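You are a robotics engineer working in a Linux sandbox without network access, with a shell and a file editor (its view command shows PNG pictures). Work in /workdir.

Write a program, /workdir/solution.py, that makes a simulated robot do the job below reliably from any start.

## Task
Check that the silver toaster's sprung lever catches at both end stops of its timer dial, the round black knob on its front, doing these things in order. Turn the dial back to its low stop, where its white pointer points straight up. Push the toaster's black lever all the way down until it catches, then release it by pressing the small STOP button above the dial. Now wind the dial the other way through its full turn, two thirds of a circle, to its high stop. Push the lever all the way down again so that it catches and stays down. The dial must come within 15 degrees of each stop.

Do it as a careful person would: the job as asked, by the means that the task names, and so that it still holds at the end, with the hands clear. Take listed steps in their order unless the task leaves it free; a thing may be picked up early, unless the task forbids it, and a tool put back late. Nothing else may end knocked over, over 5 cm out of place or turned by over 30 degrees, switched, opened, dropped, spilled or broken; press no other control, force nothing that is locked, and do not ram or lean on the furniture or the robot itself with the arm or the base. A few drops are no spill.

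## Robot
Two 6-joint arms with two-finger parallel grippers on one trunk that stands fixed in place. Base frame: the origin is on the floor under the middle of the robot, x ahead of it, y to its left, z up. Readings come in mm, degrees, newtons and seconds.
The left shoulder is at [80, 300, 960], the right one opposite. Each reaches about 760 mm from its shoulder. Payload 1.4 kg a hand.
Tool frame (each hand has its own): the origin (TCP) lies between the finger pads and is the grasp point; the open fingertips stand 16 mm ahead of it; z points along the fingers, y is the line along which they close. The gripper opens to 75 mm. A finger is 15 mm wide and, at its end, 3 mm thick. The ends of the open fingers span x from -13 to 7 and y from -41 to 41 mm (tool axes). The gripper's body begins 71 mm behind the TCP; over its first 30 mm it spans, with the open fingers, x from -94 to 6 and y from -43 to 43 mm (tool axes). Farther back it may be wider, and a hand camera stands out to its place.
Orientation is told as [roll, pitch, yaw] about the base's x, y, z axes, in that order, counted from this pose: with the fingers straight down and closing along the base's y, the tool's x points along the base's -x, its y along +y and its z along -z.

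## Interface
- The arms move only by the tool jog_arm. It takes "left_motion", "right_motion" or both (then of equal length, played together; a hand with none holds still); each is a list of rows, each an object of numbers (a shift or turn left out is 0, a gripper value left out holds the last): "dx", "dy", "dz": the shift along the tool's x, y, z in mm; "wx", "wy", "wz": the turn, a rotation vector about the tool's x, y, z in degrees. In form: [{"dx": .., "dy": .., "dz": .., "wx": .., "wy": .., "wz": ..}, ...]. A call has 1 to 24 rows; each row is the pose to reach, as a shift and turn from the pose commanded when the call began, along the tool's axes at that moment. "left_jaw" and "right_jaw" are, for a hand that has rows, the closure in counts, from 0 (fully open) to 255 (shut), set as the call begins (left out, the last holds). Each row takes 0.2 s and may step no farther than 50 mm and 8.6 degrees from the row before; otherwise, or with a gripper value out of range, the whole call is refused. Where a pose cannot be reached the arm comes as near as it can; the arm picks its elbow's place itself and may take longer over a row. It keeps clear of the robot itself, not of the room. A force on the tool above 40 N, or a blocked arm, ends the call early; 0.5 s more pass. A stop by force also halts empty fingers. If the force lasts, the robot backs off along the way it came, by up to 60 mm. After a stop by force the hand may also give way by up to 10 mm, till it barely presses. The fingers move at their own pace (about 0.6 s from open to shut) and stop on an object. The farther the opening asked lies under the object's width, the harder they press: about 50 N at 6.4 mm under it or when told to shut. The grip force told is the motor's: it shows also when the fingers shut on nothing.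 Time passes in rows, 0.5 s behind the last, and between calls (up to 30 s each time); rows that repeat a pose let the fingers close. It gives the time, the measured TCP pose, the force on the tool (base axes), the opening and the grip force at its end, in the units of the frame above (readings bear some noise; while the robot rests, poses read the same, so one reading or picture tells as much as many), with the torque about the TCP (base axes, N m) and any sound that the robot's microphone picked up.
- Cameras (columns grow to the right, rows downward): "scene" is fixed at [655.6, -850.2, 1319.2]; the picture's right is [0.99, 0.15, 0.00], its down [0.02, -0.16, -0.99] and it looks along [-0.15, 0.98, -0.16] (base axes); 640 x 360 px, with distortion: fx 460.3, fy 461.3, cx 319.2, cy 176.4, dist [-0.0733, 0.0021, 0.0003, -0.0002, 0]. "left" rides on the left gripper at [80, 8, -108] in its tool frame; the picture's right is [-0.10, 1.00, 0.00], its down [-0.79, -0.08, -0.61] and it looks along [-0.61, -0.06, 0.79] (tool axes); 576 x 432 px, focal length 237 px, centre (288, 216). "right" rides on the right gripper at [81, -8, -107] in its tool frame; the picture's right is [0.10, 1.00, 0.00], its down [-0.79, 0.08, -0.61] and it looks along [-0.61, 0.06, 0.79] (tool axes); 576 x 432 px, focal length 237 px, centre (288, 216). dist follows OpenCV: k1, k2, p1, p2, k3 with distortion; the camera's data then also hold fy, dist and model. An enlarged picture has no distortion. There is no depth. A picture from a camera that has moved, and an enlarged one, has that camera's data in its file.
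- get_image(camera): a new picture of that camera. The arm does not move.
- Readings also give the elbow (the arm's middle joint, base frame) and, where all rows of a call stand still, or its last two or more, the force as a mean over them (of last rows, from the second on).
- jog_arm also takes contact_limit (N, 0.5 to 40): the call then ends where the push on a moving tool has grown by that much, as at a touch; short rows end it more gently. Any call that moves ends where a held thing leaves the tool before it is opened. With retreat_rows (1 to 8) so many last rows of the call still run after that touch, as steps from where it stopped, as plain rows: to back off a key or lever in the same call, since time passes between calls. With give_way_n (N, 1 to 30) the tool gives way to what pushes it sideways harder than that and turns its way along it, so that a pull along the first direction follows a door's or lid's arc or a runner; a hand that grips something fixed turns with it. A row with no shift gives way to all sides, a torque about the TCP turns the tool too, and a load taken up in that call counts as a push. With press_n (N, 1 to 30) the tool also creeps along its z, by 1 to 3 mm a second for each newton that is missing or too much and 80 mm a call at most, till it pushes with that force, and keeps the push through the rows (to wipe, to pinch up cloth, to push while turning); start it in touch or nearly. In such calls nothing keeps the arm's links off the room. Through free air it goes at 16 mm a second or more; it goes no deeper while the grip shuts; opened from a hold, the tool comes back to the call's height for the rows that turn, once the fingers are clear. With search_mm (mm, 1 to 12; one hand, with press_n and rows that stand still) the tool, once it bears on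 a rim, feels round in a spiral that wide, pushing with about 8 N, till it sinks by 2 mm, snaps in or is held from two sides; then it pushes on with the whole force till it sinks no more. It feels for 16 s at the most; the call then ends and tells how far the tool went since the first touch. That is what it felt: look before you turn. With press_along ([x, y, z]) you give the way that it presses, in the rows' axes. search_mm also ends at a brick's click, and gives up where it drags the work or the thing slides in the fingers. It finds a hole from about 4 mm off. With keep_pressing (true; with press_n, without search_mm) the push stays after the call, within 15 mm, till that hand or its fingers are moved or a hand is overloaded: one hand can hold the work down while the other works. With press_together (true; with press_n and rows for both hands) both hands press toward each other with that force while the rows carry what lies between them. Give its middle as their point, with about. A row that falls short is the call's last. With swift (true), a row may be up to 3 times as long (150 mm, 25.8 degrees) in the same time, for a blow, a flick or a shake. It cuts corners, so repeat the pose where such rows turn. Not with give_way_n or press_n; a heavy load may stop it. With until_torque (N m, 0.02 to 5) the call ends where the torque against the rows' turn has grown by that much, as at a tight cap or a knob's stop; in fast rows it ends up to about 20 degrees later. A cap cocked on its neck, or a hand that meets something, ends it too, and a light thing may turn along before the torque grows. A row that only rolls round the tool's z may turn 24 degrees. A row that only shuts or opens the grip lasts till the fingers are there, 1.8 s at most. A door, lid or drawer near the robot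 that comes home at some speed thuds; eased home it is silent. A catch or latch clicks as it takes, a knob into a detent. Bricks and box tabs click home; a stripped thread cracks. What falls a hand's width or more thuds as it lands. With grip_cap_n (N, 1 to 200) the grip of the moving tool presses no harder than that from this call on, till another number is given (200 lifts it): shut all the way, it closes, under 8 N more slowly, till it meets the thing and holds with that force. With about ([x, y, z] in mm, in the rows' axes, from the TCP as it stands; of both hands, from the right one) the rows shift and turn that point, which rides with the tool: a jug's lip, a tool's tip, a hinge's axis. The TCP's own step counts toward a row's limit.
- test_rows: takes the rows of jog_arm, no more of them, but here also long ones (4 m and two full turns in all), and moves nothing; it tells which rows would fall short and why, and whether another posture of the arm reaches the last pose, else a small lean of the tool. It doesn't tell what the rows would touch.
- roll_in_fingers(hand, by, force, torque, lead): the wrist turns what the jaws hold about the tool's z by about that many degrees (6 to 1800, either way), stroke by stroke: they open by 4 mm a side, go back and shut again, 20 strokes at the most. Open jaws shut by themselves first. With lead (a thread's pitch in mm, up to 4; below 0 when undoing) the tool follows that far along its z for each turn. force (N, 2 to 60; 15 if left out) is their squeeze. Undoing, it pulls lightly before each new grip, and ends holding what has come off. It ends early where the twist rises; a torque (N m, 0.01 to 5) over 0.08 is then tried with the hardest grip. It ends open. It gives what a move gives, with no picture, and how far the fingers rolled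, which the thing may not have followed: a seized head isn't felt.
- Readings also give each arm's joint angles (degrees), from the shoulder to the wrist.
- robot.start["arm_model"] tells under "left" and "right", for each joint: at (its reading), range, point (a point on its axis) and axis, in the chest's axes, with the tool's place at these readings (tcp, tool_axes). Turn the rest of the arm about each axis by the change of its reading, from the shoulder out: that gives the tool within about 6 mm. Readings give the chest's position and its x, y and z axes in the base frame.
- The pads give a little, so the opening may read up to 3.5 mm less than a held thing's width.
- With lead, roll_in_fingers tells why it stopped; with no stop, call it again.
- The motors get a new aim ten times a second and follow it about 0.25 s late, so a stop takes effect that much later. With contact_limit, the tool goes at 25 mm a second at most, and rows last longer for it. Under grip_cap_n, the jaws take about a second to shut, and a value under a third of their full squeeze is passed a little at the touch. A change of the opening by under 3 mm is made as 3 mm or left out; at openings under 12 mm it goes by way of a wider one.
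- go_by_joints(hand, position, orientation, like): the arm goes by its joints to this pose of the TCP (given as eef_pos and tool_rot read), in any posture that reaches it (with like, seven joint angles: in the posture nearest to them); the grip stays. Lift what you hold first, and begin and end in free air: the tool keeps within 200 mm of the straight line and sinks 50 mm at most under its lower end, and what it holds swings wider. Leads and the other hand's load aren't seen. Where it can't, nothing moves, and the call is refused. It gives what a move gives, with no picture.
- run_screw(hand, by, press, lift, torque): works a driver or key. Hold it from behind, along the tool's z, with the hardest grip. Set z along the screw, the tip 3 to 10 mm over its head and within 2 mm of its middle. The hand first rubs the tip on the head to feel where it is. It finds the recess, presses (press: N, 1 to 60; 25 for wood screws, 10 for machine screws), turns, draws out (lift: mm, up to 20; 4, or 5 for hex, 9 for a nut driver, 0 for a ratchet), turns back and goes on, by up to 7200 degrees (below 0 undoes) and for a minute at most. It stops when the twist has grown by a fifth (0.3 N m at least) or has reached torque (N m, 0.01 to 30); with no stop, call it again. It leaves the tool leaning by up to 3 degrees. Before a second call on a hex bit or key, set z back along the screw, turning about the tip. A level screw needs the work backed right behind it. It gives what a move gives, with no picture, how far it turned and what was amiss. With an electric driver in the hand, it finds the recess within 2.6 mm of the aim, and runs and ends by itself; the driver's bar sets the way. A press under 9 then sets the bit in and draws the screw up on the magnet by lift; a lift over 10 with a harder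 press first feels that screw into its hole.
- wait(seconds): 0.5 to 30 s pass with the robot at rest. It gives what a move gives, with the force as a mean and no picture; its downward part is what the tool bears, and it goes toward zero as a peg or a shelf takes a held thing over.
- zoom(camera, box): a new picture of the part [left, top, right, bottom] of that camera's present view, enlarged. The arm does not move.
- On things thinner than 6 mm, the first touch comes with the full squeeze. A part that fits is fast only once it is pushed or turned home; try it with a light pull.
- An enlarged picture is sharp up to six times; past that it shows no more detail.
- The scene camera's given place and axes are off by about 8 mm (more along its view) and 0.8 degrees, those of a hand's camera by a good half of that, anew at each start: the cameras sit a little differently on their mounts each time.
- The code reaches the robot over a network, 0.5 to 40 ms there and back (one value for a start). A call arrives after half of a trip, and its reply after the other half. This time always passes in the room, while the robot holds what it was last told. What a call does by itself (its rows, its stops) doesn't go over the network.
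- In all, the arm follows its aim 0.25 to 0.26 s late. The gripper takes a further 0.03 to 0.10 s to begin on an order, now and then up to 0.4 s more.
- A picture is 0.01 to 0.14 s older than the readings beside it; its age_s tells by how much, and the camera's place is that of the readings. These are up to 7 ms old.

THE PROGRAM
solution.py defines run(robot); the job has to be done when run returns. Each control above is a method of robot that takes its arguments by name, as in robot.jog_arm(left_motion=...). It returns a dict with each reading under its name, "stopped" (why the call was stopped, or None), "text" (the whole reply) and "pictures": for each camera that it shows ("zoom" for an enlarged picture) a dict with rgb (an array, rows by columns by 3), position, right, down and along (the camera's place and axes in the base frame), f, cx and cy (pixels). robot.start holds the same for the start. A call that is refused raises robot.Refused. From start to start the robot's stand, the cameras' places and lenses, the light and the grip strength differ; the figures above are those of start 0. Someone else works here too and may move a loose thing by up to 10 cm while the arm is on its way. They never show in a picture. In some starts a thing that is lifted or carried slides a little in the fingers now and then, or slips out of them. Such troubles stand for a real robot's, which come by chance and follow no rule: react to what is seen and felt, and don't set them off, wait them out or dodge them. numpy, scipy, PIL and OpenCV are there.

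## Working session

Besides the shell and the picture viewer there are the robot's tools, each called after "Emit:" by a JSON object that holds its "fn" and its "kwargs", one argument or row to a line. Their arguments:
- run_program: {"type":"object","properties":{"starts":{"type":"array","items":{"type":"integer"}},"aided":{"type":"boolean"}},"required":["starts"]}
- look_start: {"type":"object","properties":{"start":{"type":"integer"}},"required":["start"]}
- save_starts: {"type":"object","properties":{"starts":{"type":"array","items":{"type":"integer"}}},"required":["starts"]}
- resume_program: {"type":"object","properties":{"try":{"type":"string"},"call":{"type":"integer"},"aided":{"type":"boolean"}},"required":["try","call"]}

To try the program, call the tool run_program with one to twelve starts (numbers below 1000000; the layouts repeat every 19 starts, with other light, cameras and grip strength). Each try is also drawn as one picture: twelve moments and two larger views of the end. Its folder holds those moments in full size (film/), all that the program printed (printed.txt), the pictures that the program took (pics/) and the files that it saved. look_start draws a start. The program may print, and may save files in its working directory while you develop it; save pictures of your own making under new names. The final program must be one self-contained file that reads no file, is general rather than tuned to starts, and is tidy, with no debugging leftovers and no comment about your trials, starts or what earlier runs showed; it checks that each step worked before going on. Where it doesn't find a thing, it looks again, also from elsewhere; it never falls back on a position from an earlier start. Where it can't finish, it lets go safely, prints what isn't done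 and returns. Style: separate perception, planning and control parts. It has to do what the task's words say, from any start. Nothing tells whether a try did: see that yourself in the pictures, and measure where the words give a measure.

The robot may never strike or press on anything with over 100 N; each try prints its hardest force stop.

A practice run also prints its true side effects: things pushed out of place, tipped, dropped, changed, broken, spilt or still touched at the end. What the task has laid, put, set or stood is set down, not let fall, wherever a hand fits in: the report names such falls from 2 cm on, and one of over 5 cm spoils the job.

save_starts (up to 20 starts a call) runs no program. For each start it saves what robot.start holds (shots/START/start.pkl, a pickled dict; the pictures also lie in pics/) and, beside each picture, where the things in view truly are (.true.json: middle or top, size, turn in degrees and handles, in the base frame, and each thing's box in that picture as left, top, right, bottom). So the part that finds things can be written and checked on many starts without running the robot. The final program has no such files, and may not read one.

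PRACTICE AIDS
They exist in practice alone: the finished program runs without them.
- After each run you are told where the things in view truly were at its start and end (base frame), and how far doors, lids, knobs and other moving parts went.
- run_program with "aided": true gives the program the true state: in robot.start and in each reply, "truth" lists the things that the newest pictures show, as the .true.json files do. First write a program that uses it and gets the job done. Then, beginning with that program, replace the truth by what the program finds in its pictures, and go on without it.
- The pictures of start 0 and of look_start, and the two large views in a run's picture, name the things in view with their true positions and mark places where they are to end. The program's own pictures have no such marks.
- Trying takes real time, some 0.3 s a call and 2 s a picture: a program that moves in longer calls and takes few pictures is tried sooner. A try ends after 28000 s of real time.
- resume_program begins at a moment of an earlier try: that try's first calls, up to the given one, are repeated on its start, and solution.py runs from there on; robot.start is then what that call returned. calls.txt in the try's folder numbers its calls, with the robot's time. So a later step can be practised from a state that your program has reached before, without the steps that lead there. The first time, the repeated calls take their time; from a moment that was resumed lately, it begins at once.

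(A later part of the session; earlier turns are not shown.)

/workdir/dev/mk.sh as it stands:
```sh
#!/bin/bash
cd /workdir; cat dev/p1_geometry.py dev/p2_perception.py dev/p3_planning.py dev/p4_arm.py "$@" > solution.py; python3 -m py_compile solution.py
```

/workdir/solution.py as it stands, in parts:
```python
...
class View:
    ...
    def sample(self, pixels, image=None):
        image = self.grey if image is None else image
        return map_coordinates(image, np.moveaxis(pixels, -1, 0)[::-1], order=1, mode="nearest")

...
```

```bash
cd /workdir; ls runs/013_start3307; head -c 3000 runs/013_start3307/printed.txt; echo; cut -c1-200 runs/014_start1/obs.txt; cat runs/014_start1/calls.txt | cut -c1-140 | sed -n 25,55p
```

```text
calls.txt
film
film.png
pics
printed.txt
solution.py
time: 62.0
left_eef_pos: [573.6, 64.0, 1057.3]
left_tool_rot: [-10.9, -70.4, 12.4]
left_ft_force: [0.3, -0.4, 0.0]
left_ft_torque: [-0.02, -0.05, -0.01]
left_finger_gap: 0.0
left_grip_force: 0.2
left_joint angles: [32.3, 22.2, 0.0, 86.6, 3.9, 121.1, 16.1]
left_elbow: [161.0, 235.9, 1204.1]
right_eef_pos: [306.6, -300.1, 884.6]
right_tool_rot: [0.5, -0.3, 0.1]
right_ft_force: [0.4, 0.0, -0.3]
right_ft_torque: [-0.02, -0.01, 0.01]
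right_finger_gap: 75.0
right_grip_force: 0.0
right_joint angles: [-0.3, 7.8, 0.0, 118.4, 53.4, 89.5, -0.4]
right_elbow: [116.0, -300.2, 1222.0]
left joints allow a turn about the tool's z of: [130.0, -100.0]
chest position: [-0.1, 0.0, 960.0]
chest axes: [[1.0, 0.0, 0.0], [0.0, 1.0, 0.0], [0.0, 0.0, 1.0]]
stops so far: 1, the hardest at 40 N
stopped in row 16 (left hand): the force on the tool passed its limit at 40 N (the readings are from after the stop); the commanded pose is now the measured one

8 20.2 find_toaster:inspect P [594.3 -11.9 995.8  -3.7  -3.2   1.6] 0.87 444 dial 98.9 lev 0.5 lead [-124.3   20.6   98.4] gap 0.0 lag [-0.2 -2.1 -0.8] [-0.1  0.   0.2]
10 22.1 find_toaster:inspect P [595.6  -9.6 993.9  -3.5  -3.3   1.9] 0.9 423 dial 99.0 lev 0.5 lead [-80.7  13.8  91.6] gap 0.0 lag [ 4.  -2.6 -1.2] [ 0.2  0.  -0.1]
13 26.0 rehearse P [590.8  -7.3 991.   -3.5  -2.9   2.3] 0.96 265 dial 99.0 lev None lead [-49.1  -1.5  13.7] gap 32.0 lag [ 0.6  0.5 -9.1] [-0.   0.7 -0.1]
15 29.7 rehearse P [585.8 -10.7 987.4  -3.7  -3.6   1.5] 0.93 403 dial 99.0 lev 0.0 lead [-47.4   1.6  21. ] gap 32.0 lag [-0.2 -0.7 -4.3] [1.  0.3 0.2]
17 33.5 rehearse P [577.7  -5.4 980.4  -4.6  -3.1   1.1] 0.95 460 dial 99.0 lev 0.0 lead [-45.3  -3.9  20.2] gap 32.0 lag [-1.9 -0.4 -8.6] [1.  0.8 0.2]
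19 35.3 stroke:align P [579.2  -2.2 981.3  -4.6  -3.5   1.4] 0.95 520 dial 99.0 lev 0.0 lead [-27.5  -0.5   0.3] gap 32.0 lag [ 2.8 -0.7 -5.3] [-0.2  0.4 -0.4]
21 37.5 stroke:align P [579.6  -2.5 980.9  -4.4  -3.6   1.3] 0.95 513 dial 99.0 lev 0.0 lead [-12.6   1.6   0.3] gap 32.0 lag [ 3.   0.2 -4.5] [ 0.2  0.3 -0.1]
29 53.1 turn_dial:inspect P [594.3 -11.8 995.3  -3.4  -3.4   1.8] 0.87 444 dial 0.5 lev 0.5 lead [-78.8  16.9  80.4] gap 0.0 lag [-2.   1.3  9.7] [-0.1 -0.7  0.2]
31 55.7 latch_lever:align P [602.7 -10.2 997.   -2.9  -3.8   2.4] 0.91 448 dial 0.5 lev 0.0 lead [-48.5  75.8 131.2] gap 0.0 lag [-1.6  2.   9.9] [-0.2 -0.6 -0.2]
33 57.7 latch_lever:align P [603.3 -10.8 993.5  -2.6  -4.1   2.4] 1.0 417 dial 0.5 lev 0.0 lead [-11.3  76.2 133.6] gap 0.0 lag [ 1.6 -0.1 -2.7] [ 0.6  0.5 -0.1]
38 69.4 latch_lever P [601.3 -13.4 995.2  -2.3  -3.9   2.3] 0.92 259 dial 0.5 lev 55.0 lead [-20.   78.9 131.9] gap 0.0 lag [-1.9 -0.4  8.2] [-0.4 -0.5  0.3]
40 72.3 release_lever:align P [592.3 -12.9 990.5  -2.9  -4.3   2.3] 0.79 369 dial -0.5 lev 54.5 lead [-33.2  -0.9  62.3] gap 0.0 lag [ 2.3 -3.3 -1. ] [-0.3 -0.4  0.2]
42 74.1 release_lever:align P [593.5 -10.2 989.6  -3.2  -2.7   2.8] 0.88 256 dial -0.9 lev 54.5 lead [-19.   -3.2  60.2] gap 0.0 lag [ 2.7 -1.2 -3.1] [ 0.   0.  -0.2]
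50 82.8 release_lever:inspect P [594.1 -11.9 995.   -3.6  -3.5   1.9] 0.88 433 dial -0.3 lev 0.5 lead [-81.   17.6  81.6] gap 0.0 lag [-2.4  0.6  4.8] [-0.1 -0.4 -0.1]
53 89.8 rehearse P [578.3  -5.6 980.2  -4.6  -2.9   1.2] 0.93 445 dial -0.3 lev 0.0 lead [-37.4  -6.3  28.5] gap 32.0 lag [-0.8 -1.  -7.7] [0.9 0.6 0.1]
55 93.6 rehearse P [587.1  -6.7 989.1  -4.   -3.9   2. ] 0.95 390 dial -0.3 lev 0.0 lead [-60.9   2.2   5.7] gap 32.0 lag [-0.6  2.1  5.2] [-0.8 -0.2 -0.3]
57 97.4 rehearse P [590.6  -6.5 992.9  -3.7  -3.4   2.6] 0.97 261 dial -0.4 lev None lead [-57.6   0.5   8.8] gap 32.0 lag [0.1 1.4 6.3] [-1.3 -0.4 -0.1]
59 99.4 stroke:align P [591.   -7.4 990.4  -3.5  -3.6   2.8] 0.93 223 dial -0.4 lev None lead [-26.4   0.4   0.6] gap 32.0 lag [ 2.   0.2 -4.6] [0.7 0.5 0. ]
61 101.4 stroke:align P [590.8  -7.9 989.8  -3.5  -3.6   2.8] 0.89 180 dial -0.4 lev None lead [-12.1   0.8  -1.5] gap 32.0 lag [ 2.3 -0.4 -4.6] [ 0.6  0.6 -0. ]
69 120.3 turn_dial:inspect P [595.1  -9.5 994.8  -3.7  -3.3   2. ] 0.84 426 dial 85.6 lev 0.5 lead [-82.   13.7  85.8] gap 0.0 lag [-0.1  0.8  4.8] [-1.  -0.4 -0.1]
72 126.0 rehearse P [583.   -9.1 984.6  -4.   -3.7   1.6] 0.97 447 dial 85.6 lev 0.0 lead [-40.2  -0.9  24.7] gap 32.0 lag [ 0.  -1.7 -4.8] [0.9 0.1 0.1]
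74 130.3 rehearse P [589.   -6.9 992.1  -3.8  -3.5   2.1] 0.98 360 dial 86.6 lev -0.5 lead [-58.2  -1.6   6. ] gap 32.0 lag [-0.5  1.5  5.9] [-0.8 -0.4  0.1]
76 134.5 rehearse P [590.3  -5.1 995.4  -2.2  -2.9   1.8] 0.94 114 dial 86.6 lev None lead [-54.7  -2.5   9. ] gap 32.0 lag [-0.5  1.1  7.6] [-1.2 -0.5 -0.3]
78 138.4 rehearse P [586.3  -1.7 995.2  -3.4  -2.9   1.5] 1.0 154 dial 86.6 lev None lead [-48.8  -6.   12.7] gap 32.0 lag [-0.4  1.  -6.5] [-0.2  0.4 -0.1]
80 140.2 stroke:align P [585.5  -1.4 994.7  -3.3  -2.8   1.4] 1.0 156 dial 86.6 lev None lead [-24.5  -2.4  -0.2] gap 32.0 lag [ 1.9 -0.6  0.1] [-0.5 -0.3 -0.2]
82 142.1 stroke:align P [585.5  -1.7 994.2  -3.1  -2.9   1.7] 1.0 126 dial 86.6 lev None lead [-11.8  -1.9   0.8] gap 32.0 lag [ 2.1 -0.2 -5.1] [ 0.5  0.7 -0.1]
91 163.5 turn_dial:inspect P [595.5 -10.  994.6  -3.6  -3.4   1.9] 0.86 435 dial 240.8 lev 0.5 lead [-80.   14.9  87.7] gap 0.0 lag [-0.4  1.5  4.4] [-0.8 -0.3 -0.3]
93 166.1 latch_lever:align P [602.9 -10.4 996.9  -2.8  -4.    2.5] 0.94 430 dial 240.8 lev 0.0 lead [-46.2  78.3 134.6] gap 0.0 lag [-1.9  1.9  8.5] [-0.4 -0.6 -0.1]
95 168.1 latch_lever:align P [603.1 -11.  993.7  -2.6  -4.1   2.4] 0.98 412 dial 240.8 lev -0.5 lead [-10.9  75.7 132.2] gap 0.0 lag [ 2.  -0.  -3.3] [ 0.6  0.7 -0.1]
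100 179.7 latch_lever P [601.5 -13.3 995.3  -2.2  -3.8   2.4] 0.93 253 dial 240.8 lev 55.0 lead [-20.7  78.3 135.9] gap 0.0 lag [-1.7  0.5  6.1] [-0.2 -0.4  0.1]
102 182.5 latch_and_leave:inspect P [593.6 -12.3 994.3  -3.4  -2.5   2.1] 0.83 249 dial 239.9 lev 55.0 lead [-79.1  17.4  85.2] gap 0.0 lag [-1.   0.2 -0.5] [ 0.1 -0.1  0.3]
25 48.0 s jog_arm
26 48.8 s go_by_joints
27 51.1 s jog_arm
28 53.1 s jog_arm
29 53.1 s zoom
30 55.7 s jog_arm
31 55.7 s zoom
32 57.7 s jog_arm
33 57.7 s zoom
34 61.5 s jog_arm
35 66.9 s jog_arm
36 67.6 s jog_arm
37 69.4 s jog_arm
38 69.4 s zoom
39 72.3 s jog_arm
40 72.4 s zoom
41 74.1 s jog_arm
42 74.1 s zoom
43 76.0 s jog_arm
44 77.0 s jog_arm
45 77.9 s jog_arm
46 78.9 s jog_arm
47 79.8 s jog_arm
48 81.2 s jog_arm
49 82.8 s jog_arm
50 82.9 s zoom
51 84.4 s jog_arm
52 89.8 s jog_arm
53 89.8 s zoom
54 93.6 s jog_arm
55 93.6 s zoom
```

View /workdir/runs/014_start3307/film.png

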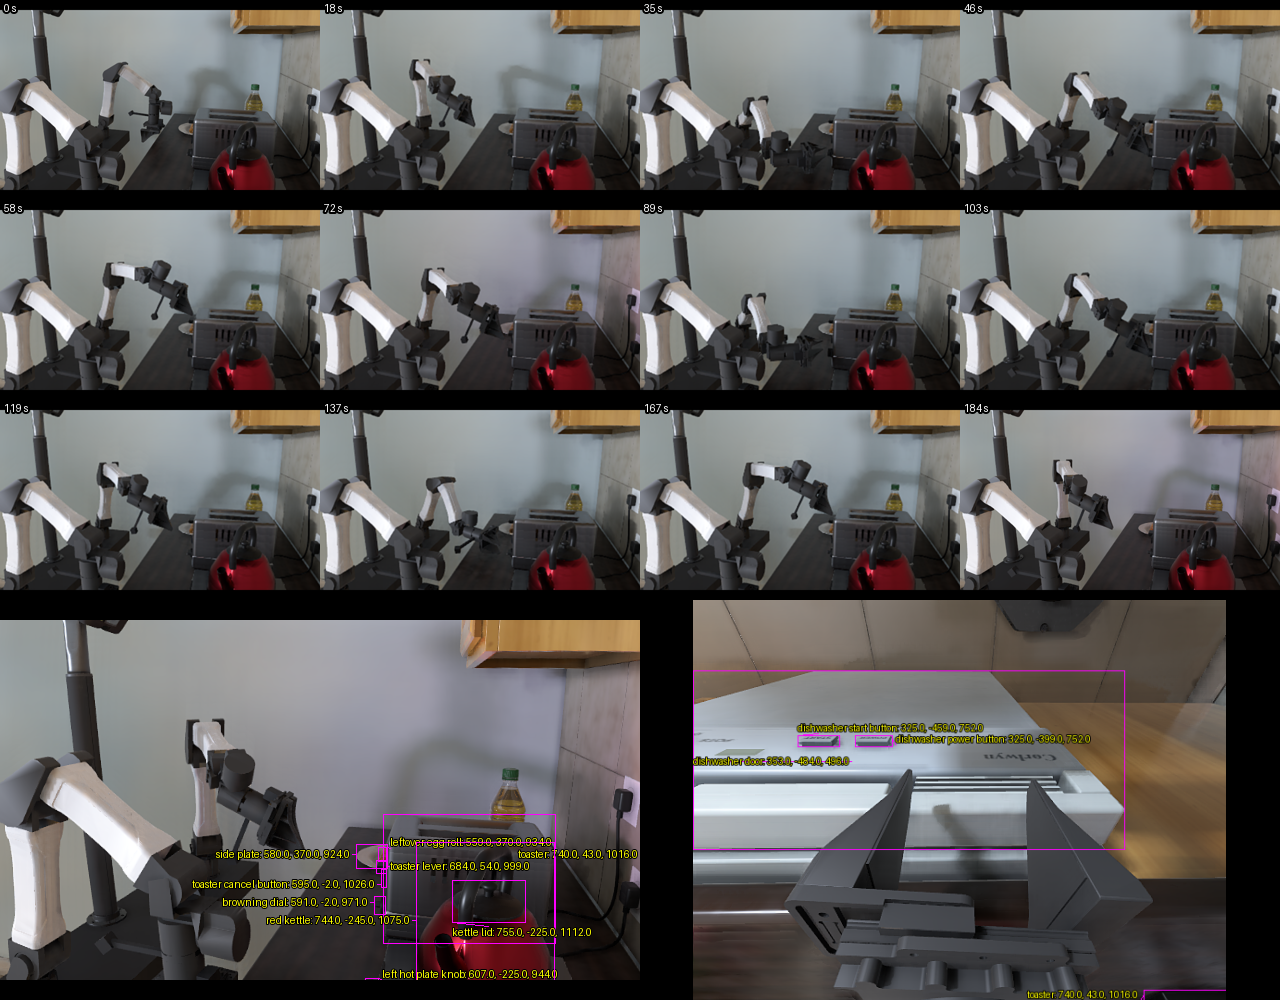

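```bash
cd /workdir; dev/mk.sh dev/p5_job.py; awk 'length>100' solution.py; wc -l solution.py; grep -n "open(\|pickle\|development\|truth" solution.py; python3 -m pyflakes solution.py 2>&1 | head; md5sum solution.py; cp solution.py dev/final_candidate2.py; python3 -c "
import random; random.seed(20); print(random.sample(range(1000,1000000),36))"
```

```text
849 solution.py
python3.13: No module named pyflakes
92c9f993b9e0c81a73fc9836f2b130d5  solution.py
[950632, 758910, 720589, 825892, 804743, 923708, 949558, 159550, 273448, 707750, 667606, 891597, 949904, 107447, 915494, 344331, 601771, 950412, 178605, 29290, 432513, 427498, 79651, 109263, 132152, 335641, 498450, 997188, 609871, 472230, 432994, 219788, 210522, 333297, 656751, 953773]
```

Emit:
{"fn": "run_program", "kwargs": {
  "starts": [950632,758910,720589,825892,804743,923708,949558,159550,273448,707750,667606,891597]
}}

```text
start 950632: the program ran to its end; ended at 186 s after 101 calls; force stops 0; side effects: none; picture: runs/015_start950632/film.png
truly, at the start (base frame, mm): browning dial middle [592.0, 47.0, 971.0], turned to 100.0 degrees (shut 0.0, open 240.0); toaster lever middle [684.0, 103.0, 1054.0], slid to -0.0 (shut 0.0, open 55.0); toaster cancel button middle [595.0, 47.0, 1026.0], slid to -0.0 (shut 0.0, open 2.0); dishwasher power button middle [325.0, -349.0, 752.0], slid to -0.0 (shut 0.0, open 2.0); dishwasher start button middle [325.0, -409.0, 752.0], slid to -0.0 (shut 0.0, open 2.0); leftover egg roll middle [559.0, 420.0, 934.0], turned -90.0 degrees; side plate middle [580.0, 420.0, 924.0], turned -90.0 degrees; dishwasher program dial middle [323.0, -582.0, 762.0], turned to -0.0 degrees (shut 0.0, open 240.0); left hot plate knob middle [607.0, -175.0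, 944.0], turned to 0.0 degrees (shut 0.0, open 165.0); dishwasher door middle [353.0, -434.0, 496.0], turned to -0.0 degrees (shut 0.0, open 88.0)
truly, at the end (base frame, mm): browning dial middle [591.0, 48.0, 971.0], turned to 240.0 degrees (shut 0.0, open 240.0); toaster lever middle [683.0, 104.0, 999.0], slid to 54.5 (shut 0.0, open 55.0); toaster cancel button middle [594.0, 48.0, 1026.0], slid to -0.0 (shut 0.0, open 2.0); dishwasher power button middle [325.0, -349.0, 752.0], slid to -0.0 (shut 0.0, open 2.0); dishwasher start button middle [325.0, -409.0, 752.0], slid to -0.0 (shut 0.0, open 2.0); dishwasher program dial middle [323.0, -582.0, 762.0], turned to -0.0 degrees (shut 0.0, open 240.0); toaster middle [739.0, 93.0, 1016.0], turned -90.0 degrees; left hot plate knob middle [607.0, -175.0, 944.0], turned to 0.0 degrees (shut 0.0, open 165.0); leftover egg roll middle [559.0, 420.0, 934.0], turned -90.0 degrees; side plate middle [580.0, 420.0, 924.0], turned -90.0 degrees; red kettle middle [744.0, -195.0, 1075.0], turned -28.0 degrees; kettle lid middle [755.0, -175.0, 1112.0], turned -28.0 degrees; dishwasher door middle [353.0, -434.0, 496.0], turned to -0.0 degrees (shut 0.0, open 88.0); leftover egg roll middle [597.0, 420.0, 934.0], turned -90.0 degrees
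truly, parts that move: browning dial turns from 0 (shut) to 240 (open) degrees: 100 at the start, -0 to 240 on the way, 240 at the end; toaster lever slides from 0 (shut) to 55 (open) mm: -0 at the start, -0 to 54.8 on the way, 54.5 at the end; toaster cancel button slides from 0 (shut) to 2 (open) mm: -0 at the start, -0 to 2.5 on the way, -0 at the end; dishwasher power button slides from 0 (shut) to 2 (open) mm: -0 at the start, -0 to -0 on the way, -0 at the end; dishwasher start button slides from 0 (shut) to 2 (open) mm: -0 at the start, -0 to -0 on the way, -0 at the end; dishwasher program dial turns from 0 (shut) to 240 (open) degrees: -0 at the start, -0 to -0 on the way, -0 at the end; left hot plate knob turns from 0 (shut) to 165 (open) degrees: 0 at the start, 0 to 0 on the way, 0 at the end; dishwasher door turns from 0 (shut) to 88 (open) degrees: -0 at the start, -0 to -0 on the way, -0 at the end
Done: the lever caught at both end stops of the dial.

start 758910: the program ran to its end; ended at 183 s after 102 calls; force stops 0; side effects: none; picture: runs/015_start758910/film.png
truly, at the start (base frame, mm): browning dial middle [642.0, 47.0, 971.0], turned to 100.0 degrees (shut 0.0, open 240.0); toaster lever middle [734.0, 103.0, 1054.0], slid to -0.0 (shut 0.0, open 55.0); toaster cancel button middle [645.0, 47.0, 1026.0], slid to -0.0 (shut 0.0, open 2.0); dishwasher power button middle [375.0, -349.0, 752.0], slid to -0.0 (shut 0.0, open 2.0); dishwasher start button middle [375.0, -409.0, 752.0], slid to -0.0 (shut 0.0, open 2.0); dishwasher program dial middle [373.0, -582.0, 762.0], turned to -0.0 degrees (shut 0.0, open 240.0); leftover egg roll middle [609.0, 420.0, 934.0], turned -90.0 degrees; side plate middle [630.0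, 420.0, 924.0], turned -90.0 degrees; leftover egg roll middle [647.0, 420.0, 934.0], turned -90.0 degrees; left hot plate knob middle [657.0, -175.0, 944.0], turned to 0.0 degrees (shut 0.0, open 165.0); dishwasher door middle [403.0, -434.0, 496.0], turned to -0.0 degrees (shut 0.0, open 88.0)
truly, at the end (base frame, mm): browning dial middle [642.0, 48.0, 971.0], turned to 240.0 degrees (shut 0.0, open 240.0); toaster lever middle [734.0, 103.0, 999.0], slid to 54.5 (shut 0.0, open 55.0); toaster cancel button middle [645.0, 48.0, 1026.0], slid to -0.0 (shut 0.0, open 2.0); dishwasher power button middle [375.0, -349.0, 752.0], slid to -0.0 (shut 0.0, open 2.0); dishwasher start button middle [375.0, -409.0, 752.0], slid to -0.0 (shut 0.0, open 2.0); dishwasher program dial middle [373.0, -582.0, 762.0], turned to -0.0 degrees (shut 0.0, open 240.0); left hot plate knob middle [657.0, -175.0, 944.0], turned to 0.0 degrees (shut 0.0, open 165.0); toaster middle [790.0, 93.0, 1016.0], turned -90.0 degrees; right hot plate knob middle [657.0, -360.0, 944.0], turned to 0.0 degrees (shut 0.0, open 165.0); leftover egg roll middle [609.0, 420.0, 934.0], turned -90.0 degrees; red kettle middle [794.0, -195.0, 1075.0], turned -28.0 degrees; kettle lid middle [805.0, -175.0, 1112.0], turned -28.0 degrees; side plate middle [630.0, 420.0, 924.0], turned -90.0 degrees; leftover egg roll middle [647.0, 420.0, 934.0], turned -90.0 degrees; dishwasher door middle [403.0, -434.0, 496.0], turned to -0.0 degrees (shut 0.0, open 88.0)
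truly, parts that move: browning dial turns from 0 (shut) to 240 (open) degrees: 100 at the start, -0 to 240 on the way, 240 at the end; toaster lever slides from 0 (shut) to 55 (open) mm: -0 at the start, -0 to 54.8 on the way, 54.5 at the end; toaster cancel button slides from 0 (shut) to 2 (open) mm: -0 at the start, -0 to 1.9 on the way, -0 at the end; dishwasher power button slides from 0 (shut) to 2 (open) mm: -0 at the start, -0 to -0 on the way, -0 at the end; dishwasher start button slides from 0 (shut) to 2 (open) mm: -0 at the start, -0 to -0 on the way, -0 at the end; dishwasher program dial turns from 0 (shut) to 240 (open) degrees: -0 at the start, -0 to -0 on the way, -0 at the end; left hot plate knob turns from 0 (shut) to 165 (open) degrees: 0 at the start, 0 to 0 on the way, 0 at the end; dishwasher door turns from 0 (shut) to 88 (open) degrees: -0 at the start, -0 to -0 on the way, -0 at the end
Done: the lever caught at both end stops of the dial.

start 720589: the program ran to its end; ended at 187 s after 102 calls; force stops 0; side effects: none; picture: runs/015_start720589/film.png
truly, at the start (base frame, mm): browning dial middle [592.0, 47.0, 971.0], turned to 100.0 degrees (shut 0.0, open 240.0); toaster lever middle [684.0, 103.0, 1054.0], slid to -0.0 (shut 0.0, open 55.0); toaster cancel button middle [595.0, 47.0, 1026.0], slid to -0.0 (shut 0.0, open 2.0); dishwasher power button middle [325.0, -349.0, 752.0], slid to -0.0 (shut 0.0, open 2.0); dishwasher start button middle [325.0, -409.0, 752.0], slid to -0.0 (shut 0.0, open 2.0); leftover egg roll middle [559.0, 420.0, 934.0], turned -90.0 degrees; side plate middle [580.0, 420.0, 924.0], turned -90.0 degrees; dishwasher program dial middle [323.0, -582.0, 762.0], turned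 to -0.0 degrees (shut 0.0, open 240.0); right hot plate knob middle [607.0, -360.0, 944.0], turned to 0.0 degrees (shut 0.0, open 165.0); leftover egg roll middle [597.0, 420.0, 934.0], turned -90.0 degrees; left hot plate knob middle [607.0, -175.0, 944.0], turned to 0.0 degrees (shut 0.0, open 165.0); dishwasher door middle [353.0, -434.0, 496.0], turned to -0.0 degrees (shut 0.0, open 88.0)
truly, at the end (base frame, mm): browning dial middle [592.0, 48.0, 971.0], turned to 240.0 degrees (shut 0.0, open 240.0); toaster lever middle [684.0, 103.0, 999.0], slid to 54.5 (shut 0.0, open 55.0); toaster cancel button middle [595.0, 48.0, 1026.0], slid to -0.0 (shut 0.0, open 2.0); dishwasher power button middle [325.0, -349.0, 752.0], slid to -0.0 (shut 0.0, open 2.0); dishwasher start button middle [325.0, -409.0, 752.0], slid to -0.0 (shut 0.0, open 2.0); dishwasher program dial middle [323.0, -582.0, 762.0], turned to -0.0 degrees (shut 0.0, open 240.0); right hot plate knob middle [607.0, -360.0, 944.0], turned to 0.0 degrees (shut 0.0, open 165.0); left hot plate knob middle [607.0, -175.0, 944.0], turned to 0.0 degrees (shut 0.0, open 165.0); toaster middle [740.0, 93.0, 1016.0], turned -90.0 degrees; leftover egg roll middle [559.0, 420.0, 934.0], turned -90.0 degrees; red kettle middle [744.0, -195.0, 1075.0], turned -28.0 degrees; kettle lid middle [755.0, -175.0, 1112.0], turned -28.0 degrees; dishwasher door middle [353.0, -434.0, 496.0], turned to -0.0 degrees (shut 0.0, open 88.0); side plate middle [580.0, 420.0, 924.0], turned -90.0 degrees; leftover egg roll middle [597.0, 420.0, 934.0], turned -90.0 degrees
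truly, parts that move: browning dial turns from 0 (shut) to 240 (open) degrees: 100 at the start, -0 to 240 on the way, 240 at the end; toaster lever slides from 0 (shut) to 55 (open) mm: -0 at the start, -0 to 54.9 on the way, 54.5 at the end; toaster cancel button slides from 0 (shut) to 2 (open) mm: -0 at the start, -0 to 2.4 on the way, -0 at the end; dishwasher power button slides from 0 (shut) to 2 (open) mm: -0 at the start, -0 to -0 on the way, -0 at the end; dishwasher start button slides from 0 (shut) to 2 (open) mm: -0 at the start, -0 to -0 on the way, -0 at the end; dishwasher program dial turns from 0 (shut) to 240 (open) degrees: -0 at the start, -0 to -0 on the way, -0 at the end; right hot plate knob turns from 0 (shut) to 165 (open) degrees: 0 at the start, 0 to 0 on the way, 0 at the end; left hot plate knob turns from 0 (shut) to 165 (open) degrees: 0 at the start, 0 to 0 on the way, 0 at the end
Done: the lever caught at both end stops of the dial.

start 825892: the program ran to its end; ended at 184 s after 102 calls; force stops 0; side effects: none; picture: runs/015_start825892/film.png
truly, at the start (base frame, mm): browning dial middle [642.0, 47.0, 971.0], turned to 100.0 degrees (shut 0.0, open 240.0); toaster lever middle [734.0, 103.0, 1054.0], slid to -0.0 (shut 0.0, open 55.0); toaster cancel button middle [645.0, 47.0, 1026.0], slid to -0.0 (shut 0.0, open 2.0); dishwasher power button middle [375.0, -349.0, 752.0], slid to -0.0 (shut 0.0, open 2.0); dishwasher start button middle [375.0, -409.0, 752.0], slid to -0.0 (shut 0.0, open 2.0); dishwasher program dial middle [373.0, -582.0, 762.0], turned to -0.0 degrees (shut 0.0, open 240.0); leftover egg roll middle [609.0, 420.0, 934.0], turned -90.0 degrees; side plate middle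 [630.0, 420.0, 924.0], turned -90.0 degrees; left hot plate knob middle [657.0, -175.0, 944.0], turned to 0.0 degrees (shut 0.0, open 165.0); dishwasher door middle [403.0, -434.0, 496.0], turned to -0.0 degrees (shut 0.0, open 88.0)
truly, at the end (base frame, mm): browning dial middle [642.0, 48.0, 971.0], turned to 240.0 degrees (shut 0.0, open 240.0); toaster lever middle [734.0, 104.0, 999.0], slid to 54.5 (shut 0.0, open 55.0); toaster cancel button middle [645.0, 48.0, 1026.0], slid to -0.0 (shut 0.0, open 2.0); dishwasher power button middle [375.0, -349.0, 752.0], slid to -0.0 (shut 0.0, open 2.0); dishwasher start button middle [375.0, -409.0, 752.0], slid to -0.0 (shut 0.0, open 2.0); dishwasher program dial middle [373.0, -582.0, 762.0], turned to -0.0 degrees (shut 0.0, open 240.0); toaster middle [790.0, 93.0, 1016.0], turned -90.0 degrees; left hot plate knob middle [657.0, -175.0, 944.0], turned to 0.0 degrees (shut 0.0, open 165.0); right hot plate knob middle [657.0, -360.0, 944.0], turned to 0.0 degrees (shut 0.0, open 165.0); leftover egg roll middle [609.0, 420.0, 934.0], turned -90.0 degrees; red kettle middle [794.0, -195.0, 1075.0], turned -28.0 degrees; kettle lid middle [805.0, -175.0, 1112.0], turned -28.0 degrees; side plate middle [630.0, 420.0, 924.0], turned -90.0 degrees; leftover egg roll middle [647.0, 420.0, 934.0], turned -90.0 degrees; dishwasher door middle [403.0, -434.0, 496.0], turned to -0.0 degrees (shut 0.0, open 88.0)
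truly, parts that move: browning dial turns from 0 (shut) to 240 (open) degrees: 100 at the start, -0 to 240 on the way, 240 at the end; toaster lever slides from 0 (shut) to 55 (open) mm: -0 at the start, -0 to 54.8 on the way, 54.5 at the end; toaster cancel button slides from 0 (shut) to 2 (open) mm: -0 at the start, -0 to 2 on the way, -0 at the end; dishwasher power button slides from 0 (shut) to 2 (open) mm: -0 at the start, -0 to -0 on the way, -0 at the end; dishwasher start button slides from 0 (shut) to 2 (open) mm: -0 at the start, -0 to -0 on the way, -0 at the end; dishwasher program dial turns from 0 (shut) to 240 (open) degrees: -0 at the start, -0 to -0 on the way, -0 at the end; left hot plate knob turns from 0 (shut) to 165 (open) degrees: 0 at the start, 0 to 0 on the way, 0 at the end; dishwasher door turns from 0 (shut) to 88 (open) degrees: -0 at the start, -0 to -0 on the way, -0 at the end
Done: the lever caught at both end stops of the dial.

start 804743: the program ran to its end; ended at 184 s after 104 calls; force stops 0; side effects: none; picture: runs/015_start804743/film.png
truly, at the start (base frame, mm): browning dial middle [592.0, 47.0, 971.0], turned to 100.0 degrees (shut 0.0, open 240.0); toaster lever middle [684.0, 103.0, 1054.0], slid to -0.0 (shut 0.0, open 55.0); toaster cancel button middle [595.0, 47.0, 1026.0], slid to -0.0 (shut 0.0, open 2.0); dishwasher power button middle [325.0, -349.0, 752.0], slid to -0.0 (shut 0.0, open 2.0); dishwasher start button middle [325.0, -409.0, 752.0], slid to -0.0 (shut 0.0, open 2.0); leftover egg roll middle [559.0, 420.0, 934.0], turned -90.0 degrees; side plate middle [580.0, 420.0, 924.0], turned -90.0 degrees; dishwasher program dial middle [323.0, -582.0, 762.0], turned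 to -0.0 degrees (shut 0.0, open 240.0); right hot plate knob middle [607.0, -360.0, 944.0], turned to 0.0 degrees (shut 0.0, open 165.0); leftover egg roll middle [597.0, 420.0, 934.0], turned -90.0 degrees; left hot plate knob middle [607.0, -175.0, 944.0], turned to 0.0 degrees (shut 0.0, open 165.0); dishwasher door middle [353.0, -434.0, 496.0], turned to -0.0 degrees (shut 0.0, open 88.0)
truly, at the end (base frame, mm): browning dial middle [592.0, 47.0, 971.0], turned to 240.0 degrees (shut 0.0, open 240.0); toaster lever middle [684.0, 103.0, 999.0], slid to 54.5 (shut 0.0, open 55.0); toaster cancel button middle [595.0, 47.0, 1026.0], slid to -0.0 (shut 0.0, open 2.0); dishwasher power button middle [325.0, -349.0, 752.0], slid to -0.0 (shut 0.0, open 2.0); dishwasher start button middle [325.0, -409.0, 752.0], slid to -0.0 (shut 0.0, open 2.0); dishwasher program dial middle [323.0, -582.0, 762.0], turned to -0.0 degrees (shut 0.0, open 240.0); right hot plate knob middle [607.0, -360.0, 944.0], turned to 0.0 degrees (shut 0.0, open 165.0); left hot plate knob middle [607.0, -175.0, 944.0], turned to 0.0 degrees (shut 0.0, open 165.0); toaster middle [740.0, 92.0, 1016.0], turned -90.0 degrees; leftover egg roll middle [559.0, 420.0, 934.0], turned -90.0 degrees; kettle lid middle [755.0, -175.0, 1112.0], turned -28.0 degrees; red kettle middle [744.0, -195.0, 1075.0], turned -28.0 degrees; dishwasher door middle [353.0, -434.0, 496.0], turned to -0.0 degrees (shut 0.0, open 88.0); side plate middle [580.0, 420.0, 924.0], turned -90.0 degrees; leftover egg roll middle [597.0, 420.0, 934.0], turned -90.0 degrees
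truly, parts that move: browning dial turns from 0 (shut) to 240 (open) degrees: 100 at the start, -0 to 240 on the way, 240 at the end; toaster lever slides from 0 (shut) to 55 (open) mm: -0 at the start, -0 to 54.9 on the way, 54.5 at the end; toaster cancel button slides from 0 (shut) to 2 (open) mm: -0 at the start, -0 to 2.5 on the way, -0 at the end; dishwasher power button slides from 0 (shut) to 2 (open) mm: -0 at the start, -0 to -0 on the way, -0 at the end; dishwasher start button slides from 0 (shut) to 2 (open) mm: -0 at the start, -0 to -0 on the way, -0 at the end; dishwasher program dial turns from 0 (shut) to 240 (open) degrees: -0 at the start, -0 to -0 on the way, -0 at the end; right hot plate knob turns from 0 (shut) to 165 (open) degrees: 0 at the start, 0 to 0 on the way, 0 at the end; left hot plate knob turns from 0 (shut) to 165 (open) degrees: 0 at the start, 0 to 0 on the way, 0 at the end
Done: the lever caught at both end stops of the dial.

start 923708: the program ran to its end; ended at 182 s after 102 calls; force stops 0; side effects: none; picture: runs/015_start923708/film.png
truly, at the start (base frame, mm): browning dial middle [592.0, -3.0, 971.0], turned to 100.0 degrees (shut 0.0, open 240.0); toaster lever middle [684.0, 53.0, 1054.0], slid to -0.0 (shut 0.0, open 55.0); toaster cancel button middle [595.0, -3.0, 1026.0], slid to -0.0 (shut 0.0, open 2.0); dishwasher power button middle [325.0, -399.0, 752.0], slid to -0.0 (shut 0.0, open 2.0); dishwasher start button middle [325.0, -459.0, 752.0], slid to -0.0 (shut 0.0, open 2.0); leftover egg roll middle [559.0, 370.0, 934.0], turned -90.0 degrees; side plate middle [580.0, 370.0, 924.0], turned -90.0 degrees; leftover egg roll middle [597.0, 370.0, 934.0], turned -90.0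 degrees; left hot plate knob middle [607.0, -225.0, 944.0], turned to 0.0 degrees (shut 0.0, open 165.0); right hot plate knob middle [607.0, -410.0, 944.0], turned to 0.0 degrees (shut 0.0, open 165.0); dishwasher door middle [353.0, -484.0, 496.0], turned to -0.0 degrees (shut 0.0, open 88.0)
truly, at the end (base frame, mm): browning dial middle [592.0, -2.0, 971.0], turned to 240.0 degrees (shut 0.0, open 240.0); toaster lever middle [684.0, 54.0, 999.0], slid to 54.5 (shut 0.0, open 55.0); toaster cancel button middle [595.0, -2.0, 1026.0], slid to -0.0 (shut 0.0, open 2.0); dishwasher power button middle [325.0, -399.0, 752.0], slid to -0.0 (shut 0.0, open 2.0); dishwasher start button middle [325.0, -459.0, 752.0], slid to -0.0 (shut 0.0, open 2.0); left hot plate knob middle [607.0, -225.0, 944.0], turned to 0.0 degrees (shut 0.0, open 165.0); toaster middle [740.0, 43.0, 1016.0], turned -90.0 degrees; right hot plate knob middle [607.0, -410.0, 944.0], turned to 0.0 degrees (shut 0.0, open 165.0); leftover egg roll middle [559.0, 370.0, 934.0], turned -90.0 degrees; kettle lid middle [755.0, -225.0, 1112.0], turned -28.0 degrees; red kettle middle [744.0, -245.0, 1075.0], turned -28.0 degrees; side plate middle [580.0, 370.0, 924.0], turned -90.0 degrees; leftover egg roll middle [597.0, 370.0, 934.0], turned -90.0 degrees; dishwasher door middle [353.0, -484.0, 496.0], turned to -0.0 degrees (shut 0.0, open 88.0)
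truly, parts that move: browning dial turns from 0 (shut) to 240 (open) degrees: 100 at the start, -0 to 240 on the way, 240 at the end; toaster lever slides from 0 (shut) to 55 (open) mm: -0 at the start, -0 to 54.9 on the way, 54.5 at the end; toaster cancel button slides from 0 (shut) to 2 (open) mm: -0 at the start, -0 to 2.5 on the way, -0 at the end; dishwasher power button slides from 0 (shut) to 2 (open) mm: -0 at the start, -0 to -0 on the way, -0 at the end; dishwasher start button slides from 0 (shut) to 2 (open) mm: -0 at the start, -0 to -0 on the way, -0 at the end; left hot plate knob turns from 0 (shut) to 165 (open) degrees: 0 at the start, 0 to 0 on the way, 0 at the end; right hot plate knob turns from 0 (shut) to 165 (open) degrees: 0 at the start, 0 to 0 on the way, 0 at the end; dishwasher door turns from 0 (shut) to 88 (open) degrees: -0 at the start, -0 to -0 on the way, -0 at the end
Done: the lever caught at both end stops of the dial.

start 949558: the program ran to its end; ended at 182 s after 102 calls; force stops 0; side effects: none; picture: runs/015_start949558/film.png
truly, at the start (base frame, mm): browning dial middle [592.0, 47.0, 971.0], turned to 100.0 degrees (shut 0.0, open 240.0); toaster lever middle [684.0, 103.0, 1054.0], slid to -0.0 (shut 0.0, open 55.0); toaster cancel button middle [595.0, 47.0, 1026.0], slid to -0.0 (shut 0.0, open 2.0); dishwasher power button middle [325.0, -349.0, 752.0], slid to -0.0 (shut 0.0, open 2.0); dishwasher start button middle [325.0, -409.0, 752.0], slid to -0.0 (shut 0.0, open 2.0); leftover egg roll middle [559.0, 420.0, 934.0], turned -90.0 degrees; side plate middle [580.0, 420.0, 924.0], turned -90.0 degrees; dishwasher program dial middle [323.0, -582.0, 762.0], turned to -0.0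 degrees (shut 0.0, open 240.0); right hot plate knob middle [607.0, -360.0, 944.0], turned to 0.0 degrees (shut 0.0, open 165.0); leftover egg roll middle [597.0, 420.0, 934.0], turned -90.0 degrees; left hot plate knob middle [607.0, -175.0, 944.0], turned to 0.0 degrees (shut 0.0, open 165.0); dishwasher door middle [353.0, -434.0, 496.0], turned to -0.0 degrees (shut 0.0, open 88.0)
truly, at the end (base frame, mm): browning dial middle [592.0, 47.0, 971.0], turned to 240.0 degrees (shut 0.0, open 240.0); toaster lever middle [684.0, 103.0, 999.0], slid to 54.5 (shut 0.0, open 55.0); toaster cancel button middle [595.0, 47.0, 1026.0], slid to -0.0 (shut 0.0, open 2.0); dishwasher power button middle [325.0, -349.0, 752.0], slid to -0.0 (shut 0.0, open 2.0); dishwasher start button middle [325.0, -409.0, 752.0], slid to -0.0 (shut 0.0, open 2.0); dishwasher program dial middle [323.0, -582.0, 762.0], turned to -0.0 degrees (shut 0.0, open 240.0); right hot plate knob middle [607.0, -360.0, 944.0], turned to 0.0 degrees (shut 0.0, open 165.0); left hot plate knob middle [607.0, -175.0, 944.0], turned to 0.0 degrees (shut 0.0, open 165.0); toaster middle [740.0, 92.0, 1016.0], turned -90.0 degrees; leftover egg roll middle [559.0, 420.0, 934.0], turned -90.0 degrees; red kettle middle [744.0, -195.0, 1075.0], turned -28.0 degrees; kettle lid middle [755.0, -175.0, 1112.0], turned -28.0 degrees; dishwasher door middle [353.0, -434.0, 496.0], turned to -0.0 degrees (shut 0.0, open 88.0); side plate middle [580.0, 420.0, 924.0], turned -90.0 degrees; leftover egg roll middle [597.0, 420.0, 934.0], turned -90.0 degrees
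truly, parts that move: browning dial turns from 0 (shut) to 240 (open) degrees: 100 at the start, -0 to 240 on the way, 240 at the end; toaster lever slides from 0 (shut) to 55 (open) mm: -0 at the start, -0 to 54.8 on the way, 54.5 at the end; toaster cancel button slides from 0 (shut) to 2 (open) mm: -0 at the start, -0 to 2.2 on the way, -0 at the end; dishwasher power button slides from 0 (shut) to 2 (open) mm: -0 at the start, -0 to -0 on the way, -0 at the end; dishwasher start button slides from 0 (shut) to 2 (open) mm: -0 at the start, -0 to -0 on the way, -0 at the end; dishwasher program dial turns from 0 (shut) to 240 (open) degrees: -0 at the start, -0 to -0 on the way, -0 at the end; right hot plate knob turns from 0 (shut) to 165 (open) degrees: 0 at the start, 0 to 0 on the way, 0 at the end; left hot plate knob turns from 0 (shut) to 165 (open) degrees: 0 at the start, 0 to 0 on the way, 0 at the end
Done: the lever caught at both end stops of the dial.

start 159550: the program ran to its end; ended at 183 s after 102 calls; force stops 0; side effects: none; picture: runs/015_start159550/film.png
truly, at the start (base frame, mm): browning dial middle [592.0, -3.0, 971.0], turned to 100.0 degrees (shut 0.0, open 240.0); toaster lever middle [684.0, 53.0, 1054.0], slid to -0.0 (shut 0.0, open 55.0); toaster cancel button middle [595.0, -3.0, 1026.0], slid to -0.0 (shut 0.0, open 2.0); dishwasher power button middle [325.0, -399.0, 752.0], slid to -0.0 (shut 0.0, open 2.0); dishwasher start button middle [325.0, -459.0, 752.0], slid to -0.0 (shut 0.0, open 2.0); leftover egg roll middle [559.0, 370.0, 934.0], turned -90.0 degrees; side plate middle [580.0, 370.0, 924.0], turned -90.0 degrees; leftover egg roll middle [597.0, 370.0, 934.0], turned -90.0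 degrees; left hot plate knob middle [607.0, -225.0, 944.0], turned to 0.0 degrees (shut 0.0, open 165.0); dishwasher door middle [353.0, -484.0, 496.0], turned to -0.0 degrees (shut 0.0, open 88.0)
truly, at the end (base frame, mm): browning dial middle [592.0, -2.0, 971.0], turned to 240.0 degrees (shut 0.0, open 240.0); toaster lever middle [684.0, 53.0, 999.0], slid to 54.5 (shut 0.0, open 55.0); toaster cancel button middle [595.0, -2.0, 1026.0], slid to -0.0 (shut 0.0, open 2.0); dishwasher power button middle [325.0, -399.0, 752.0], slid to -0.0 (shut 0.0, open 2.0); dishwasher start button middle [325.0, -459.0, 752.0], slid to -0.0 (shut 0.0, open 2.0); left hot plate knob middle [607.0, -225.0, 944.0], turned to 0.0 degrees (shut 0.0, open 165.0); toaster middle [740.0, 43.0, 1016.0], turned -90.0 degrees; leftover egg roll middle [559.0, 370.0, 934.0], turned -90.0 degrees; kettle lid middle [755.0, -225.0, 1112.0], turned -28.0 degrees; red kettle middle [744.0, -245.0, 1075.0], turned -28.0 degrees; side plate middle [580.0, 370.0, 924.0], turned -90.0 degrees; leftover egg roll middle [597.0, 370.0, 934.0], turned -90.0 degrees; dishwasher door middle [353.0, -484.0, 496.0], turned to -0.0 degrees (shut 0.0, open 88.0)
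truly, parts that move: browning dial turns from 0 (shut) to 240 (open) degrees: 100 at the start, -0 to 240 on the way, 240 at the end; toaster lever slides from 0 (shut) to 55 (open) mm: -0 at the start, -0 to 54.8 on the way, 54.5 at the end; toaster cancel button slides from 0 (shut) to 2 (open) mm: -0 at the start, -0 to 2.4 on the way, -0 at the end; dishwasher power button slides from 0 (shut) to 2 (open) mm: -0 at the start, -0 to -0 on the way, -0 at the end; dishwasher start button slides from 0 (shut) to 2 (open) mm: -0 at the start, -0 to -0 on the way, -0 at the end; left hot plate knob turns from 0 (shut) to 165 (open) degrees: 0 at the start, 0 to 0 on the way, 0 at the end; dishwasher door turns from 0 (shut) to 88 (open) degrees: -0 at the start, -0 to -0 on the way, -0 at the end
Done: the lever caught at both end stops of the dial.

start 273448: the program ran to its end; ended at 184 s after 101 calls; force stops 0; side effects: none; picture: runs/015_start273448/film.png
truly, at the start (base frame, mm): browning dial middle [642.0, 47.0, 971.0], turned to 100.0 degrees (shut 0.0, open 240.0); toaster lever middle [734.0, 103.0, 1054.0], slid to -0.0 (shut 0.0, open 55.0); toaster cancel button middle [645.0, 47.0, 1026.0], slid to -0.0 (shut 0.0, open 2.0); dishwasher power button middle [375.0, -349.0, 752.0], slid to -0.0 (shut 0.0, open 2.0); dishwasher start button middle [375.0, -409.0, 752.0], slid to -0.0 (shut 0.0, open 2.0); dishwasher program dial middle [373.0, -582.0, 762.0], turned to -0.0 degrees (shut 0.0, open 240.0); leftover egg roll middle [609.0, 420.0, 934.0], turned -90.0 degrees; side plate middle [630.0, 420.0, 924.0], turned -90.0 degrees; right hot plate knob middle [657.0, -360.0, 944.0], turned to 0.0 degrees (shut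 0.0, open 165.0); leftover egg roll middle [647.0, 420.0, 934.0], turned -90.0 degrees; left hot plate knob middle [657.0, -175.0, 944.0], turned to 0.0 degrees (shut 0.0, open 165.0); dishwasher door middle [403.0, -434.0, 496.0], turned to -0.0 degrees (shut 0.0, open 88.0)
truly, at the end (base frame, mm): browning dial middle [642.0, 47.0, 971.0], turned to 240.0 degrees (shut 0.0, open 240.0); toaster lever middle [734.0, 103.0, 999.0], slid to 54.5 (shut 0.0, open 55.0); toaster cancel button middle [645.0, 47.0, 1026.0], slid to -0.0 (shut 0.0, open 2.0); dishwasher power button middle [375.0, -349.0, 752.0], slid to -0.0 (shut 0.0, open 2.0); dishwasher start button middle [375.0, -409.0, 752.0], slid to -0.0 (shut 0.0, open 2.0); dishwasher program dial middle [373.0, -582.0, 762.0], turned to -0.0 degrees (shut 0.0, open 240.0); toaster middle [790.0, 92.0, 1016.0], turned -90.0 degrees; left hot plate knob middle [657.0, -175.0, 944.0], turned to 0.0 degrees (shut 0.0, open 165.0); right hot plate knob middle [657.0, -360.0, 944.0], turned to 0.0 degrees (shut 0.0, open 165.0); leftover egg roll middle [609.0, 420.0, 934.0], turned -90.0 degrees; kettle lid middle [805.0, -175.0, 1112.0], turned -28.0 degrees; red kettle middle [794.0, -195.0, 1075.0], turned -28.0 degrees; side plate middle [630.0, 420.0, 924.0], turned -90.0 degrees; leftover egg roll middle [647.0, 420.0, 934.0], turned -90.0 degrees; dishwasher door middle [403.0, -434.0, 496.0], turned to -0.0 degrees (shut 0.0, open 88.0)
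truly, parts that move: browning dial turns from 0 (shut) to 240 (open) degrees: 100 at the start, -0 to 240 on the way, 240 at the end; toaster lever slides from 0 (shut) to 55 (open) mm: -0 at the start, -0 to 54.9 on the way, 54.5 at the end; toaster cancel button slides from 0 (shut) to 2 (open) mm: -0 at the start, -0 to 1.6 on the way, -0 at the end; dishwasher power button slides from 0 (shut) to 2 (open) mm: -0 at the start, -0 to -0 on the way, -0 at the end; dishwasher start button slides from 0 (shut) to 2 (open) mm: -0 at the start, -0 to -0 on the way, -0 at the end; dishwasher program dial turns from 0 (shut) to 240 (open) degrees: -0 at the start, -0 to -0 on the way, -0 at the end; right hot plate knob turns from 0 (shut) to 165 (open) degrees: 0 at the start, 0 to 0 on the way, 0 at the end; left hot plate knob turns from 0 (shut) to 165 (open) degrees: 0 at the start, 0 to 0 on the way, 0 at the end
Done: the lever caught at both end stops of the dial.

start 707750: the program ran to its end; ended at 187 s after 102 calls; force stops 0; side effects: none; picture: runs/015_start707750/film.png
truly, at the start (base frame, mm): browning dial middle [642.0, 47.0, 971.0], turned to 100.0 degrees (shut 0.0, open 240.0); toaster lever middle [734.0, 103.0, 1054.0], slid to -0.0 (shut 0.0, open 55.0); toaster cancel button middle [645.0, 47.0, 1026.0], slid to -0.0 (shut 0.0, open 2.0); dishwasher power button middle [375.0, -349.0, 752.0], slid to -0.0 (shut 0.0, open 2.0); dishwasher start button middle [375.0, -409.0, 752.0], slid to -0.0 (shut 0.0, open 2.0); dishwasher program dial middle [373.0, -582.0, 762.0], turned to -0.0 degrees (shut 0.0, open 240.0); leftover egg roll middle [609.0, 420.0, 934.0], turned -90.0 degrees; side plate middle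 [630.0, 420.0, 924.0], turned -90.0 degrees; leftover egg roll middle [647.0, 420.0, 934.0], turned -90.0 degrees; left hot plate knob middle [657.0, -175.0, 944.0], turned to 0.0 degrees (shut 0.0, open 165.0); dishwasher door middle [403.0, -434.0, 496.0], turned to -0.0 degrees (shut 0.0, open 88.0)
truly, at the end (base frame, mm): browning dial middle [642.0, 47.0, 971.0], turned to 240.0 degrees (shut 0.0, open 240.0); toaster lever middle [734.0, 103.0, 999.0], slid to 54.5 (shut 0.0, open 55.0); toaster cancel button middle [645.0, 47.0, 1026.0], slid to -0.0 (shut 0.0, open 2.0); dishwasher power button middle [375.0, -349.0, 752.0], slid to -0.0 (shut 0.0, open 2.0); dishwasher start button middle [375.0, -409.0, 752.0], slid to -0.0 (shut 0.0, open 2.0); dishwasher program dial middle [373.0, -582.0, 762.0], turned to -0.0 degrees (shut 0.0, open 240.0); toaster middle [790.0, 92.0, 1016.0], turned -90.0 degrees; left hot plate knob middle [657.0, -175.0, 944.0], turned to 0.0 degrees (shut 0.0, open 165.0); right hot plate knob middle [657.0, -360.0, 944.0], turned to 0.0 degrees (shut 0.0, open 165.0); leftover egg roll middle [609.0, 420.0, 934.0], turned -90.0 degrees; kettle lid middle [805.0, -175.0, 1112.0], turned -28.0 degrees; red kettle middle [794.0, -195.0, 1075.0], turned -28.0 degrees; side plate middle [630.0, 420.0, 924.0], turned -90.0 degrees; leftover egg roll middle [647.0, 420.0, 934.0], turned -90.0 degrees; dishwasher door middle [403.0, -434.0, 496.0], turned to -0.0 degrees (shut 0.0, open 88.0)
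truly, parts that move: browning dial turns from 0 (shut) to 240 (open) degrees: 100 at the start, -0 to 240 on the way, 240 at the end; toaster lever slides from 0 (shut) to 55 (open) mm: -0 at the start, -0 to 54.9 on the way, 54.5 at the end; toaster cancel button slides from 0 (shut) to 2 (open) mm: -0 at the start, -0 to 1.8 on the way, -0 at the end; dishwasher power button slides from 0 (shut) to 2 (open) mm: -0 at the start, -0 to -0 on the way, -0 at the end; dishwasher start button slides from 0 (shut) to 2 (open) mm: -0 at the start, -0 to -0 on the way, -0 at the end; dishwasher program dial turns from 0 (shut) to 240 (open) degrees: -0 at the start, -0 to -0 on the way, -0 at the end; left hot plate knob turns from 0 (shut) to 165 (open) degrees: 0 at the start, 0 to 0 on the way, 0 at the end; dishwasher door turns from 0 (shut) to 88 (open) degrees: -0 at the start, -0 to -0 on the way, -0 at the end
Done: the lever caught at both end stops of the dial.

start 667606: the program ran to its end; ended at 186 s after 106 calls; force stops 0; side effects: none; picture: runs/015_start667606/film.png
truly, at the start (base frame, mm): browning dial middle [642.0, 47.0, 971.0], turned to 100.0 degrees (shut 0.0, open 240.0); toaster lever middle [734.0, 103.0, 1054.0], slid to -0.0 (shut 0.0, open 55.0); toaster cancel button middle [645.0, 47.0, 1026.0], slid to -0.0 (shut 0.0, open 2.0); dishwasher power button middle [375.0, -349.0, 752.0], slid to -0.0 (shut 0.0, open 2.0); dishwasher start button middle [375.0, -409.0, 752.0], slid to -0.0 (shut 0.0, open 2.0); dishwasher program dial middle [373.0, -582.0, 762.0], turned to -0.0 degrees (shut 0.0, open 240.0); leftover egg roll middle [609.0, 420.0, 934.0], turned -90.0 degrees; side plate middle [630.0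, 420.0, 924.0], turned -90.0 degrees; right hot plate knob middle [657.0, -360.0, 944.0], turned to 0.0 degrees (shut 0.0, open 165.0); leftover egg roll middle [647.0, 420.0, 934.0], turned -90.0 degrees; left hot plate knob middle [657.0, -175.0, 944.0], turned to 0.0 degrees (shut 0.0, open 165.0); dishwasher door middle [403.0, -434.0, 496.0], turned to -0.0 degrees (shut 0.0, open 88.0)
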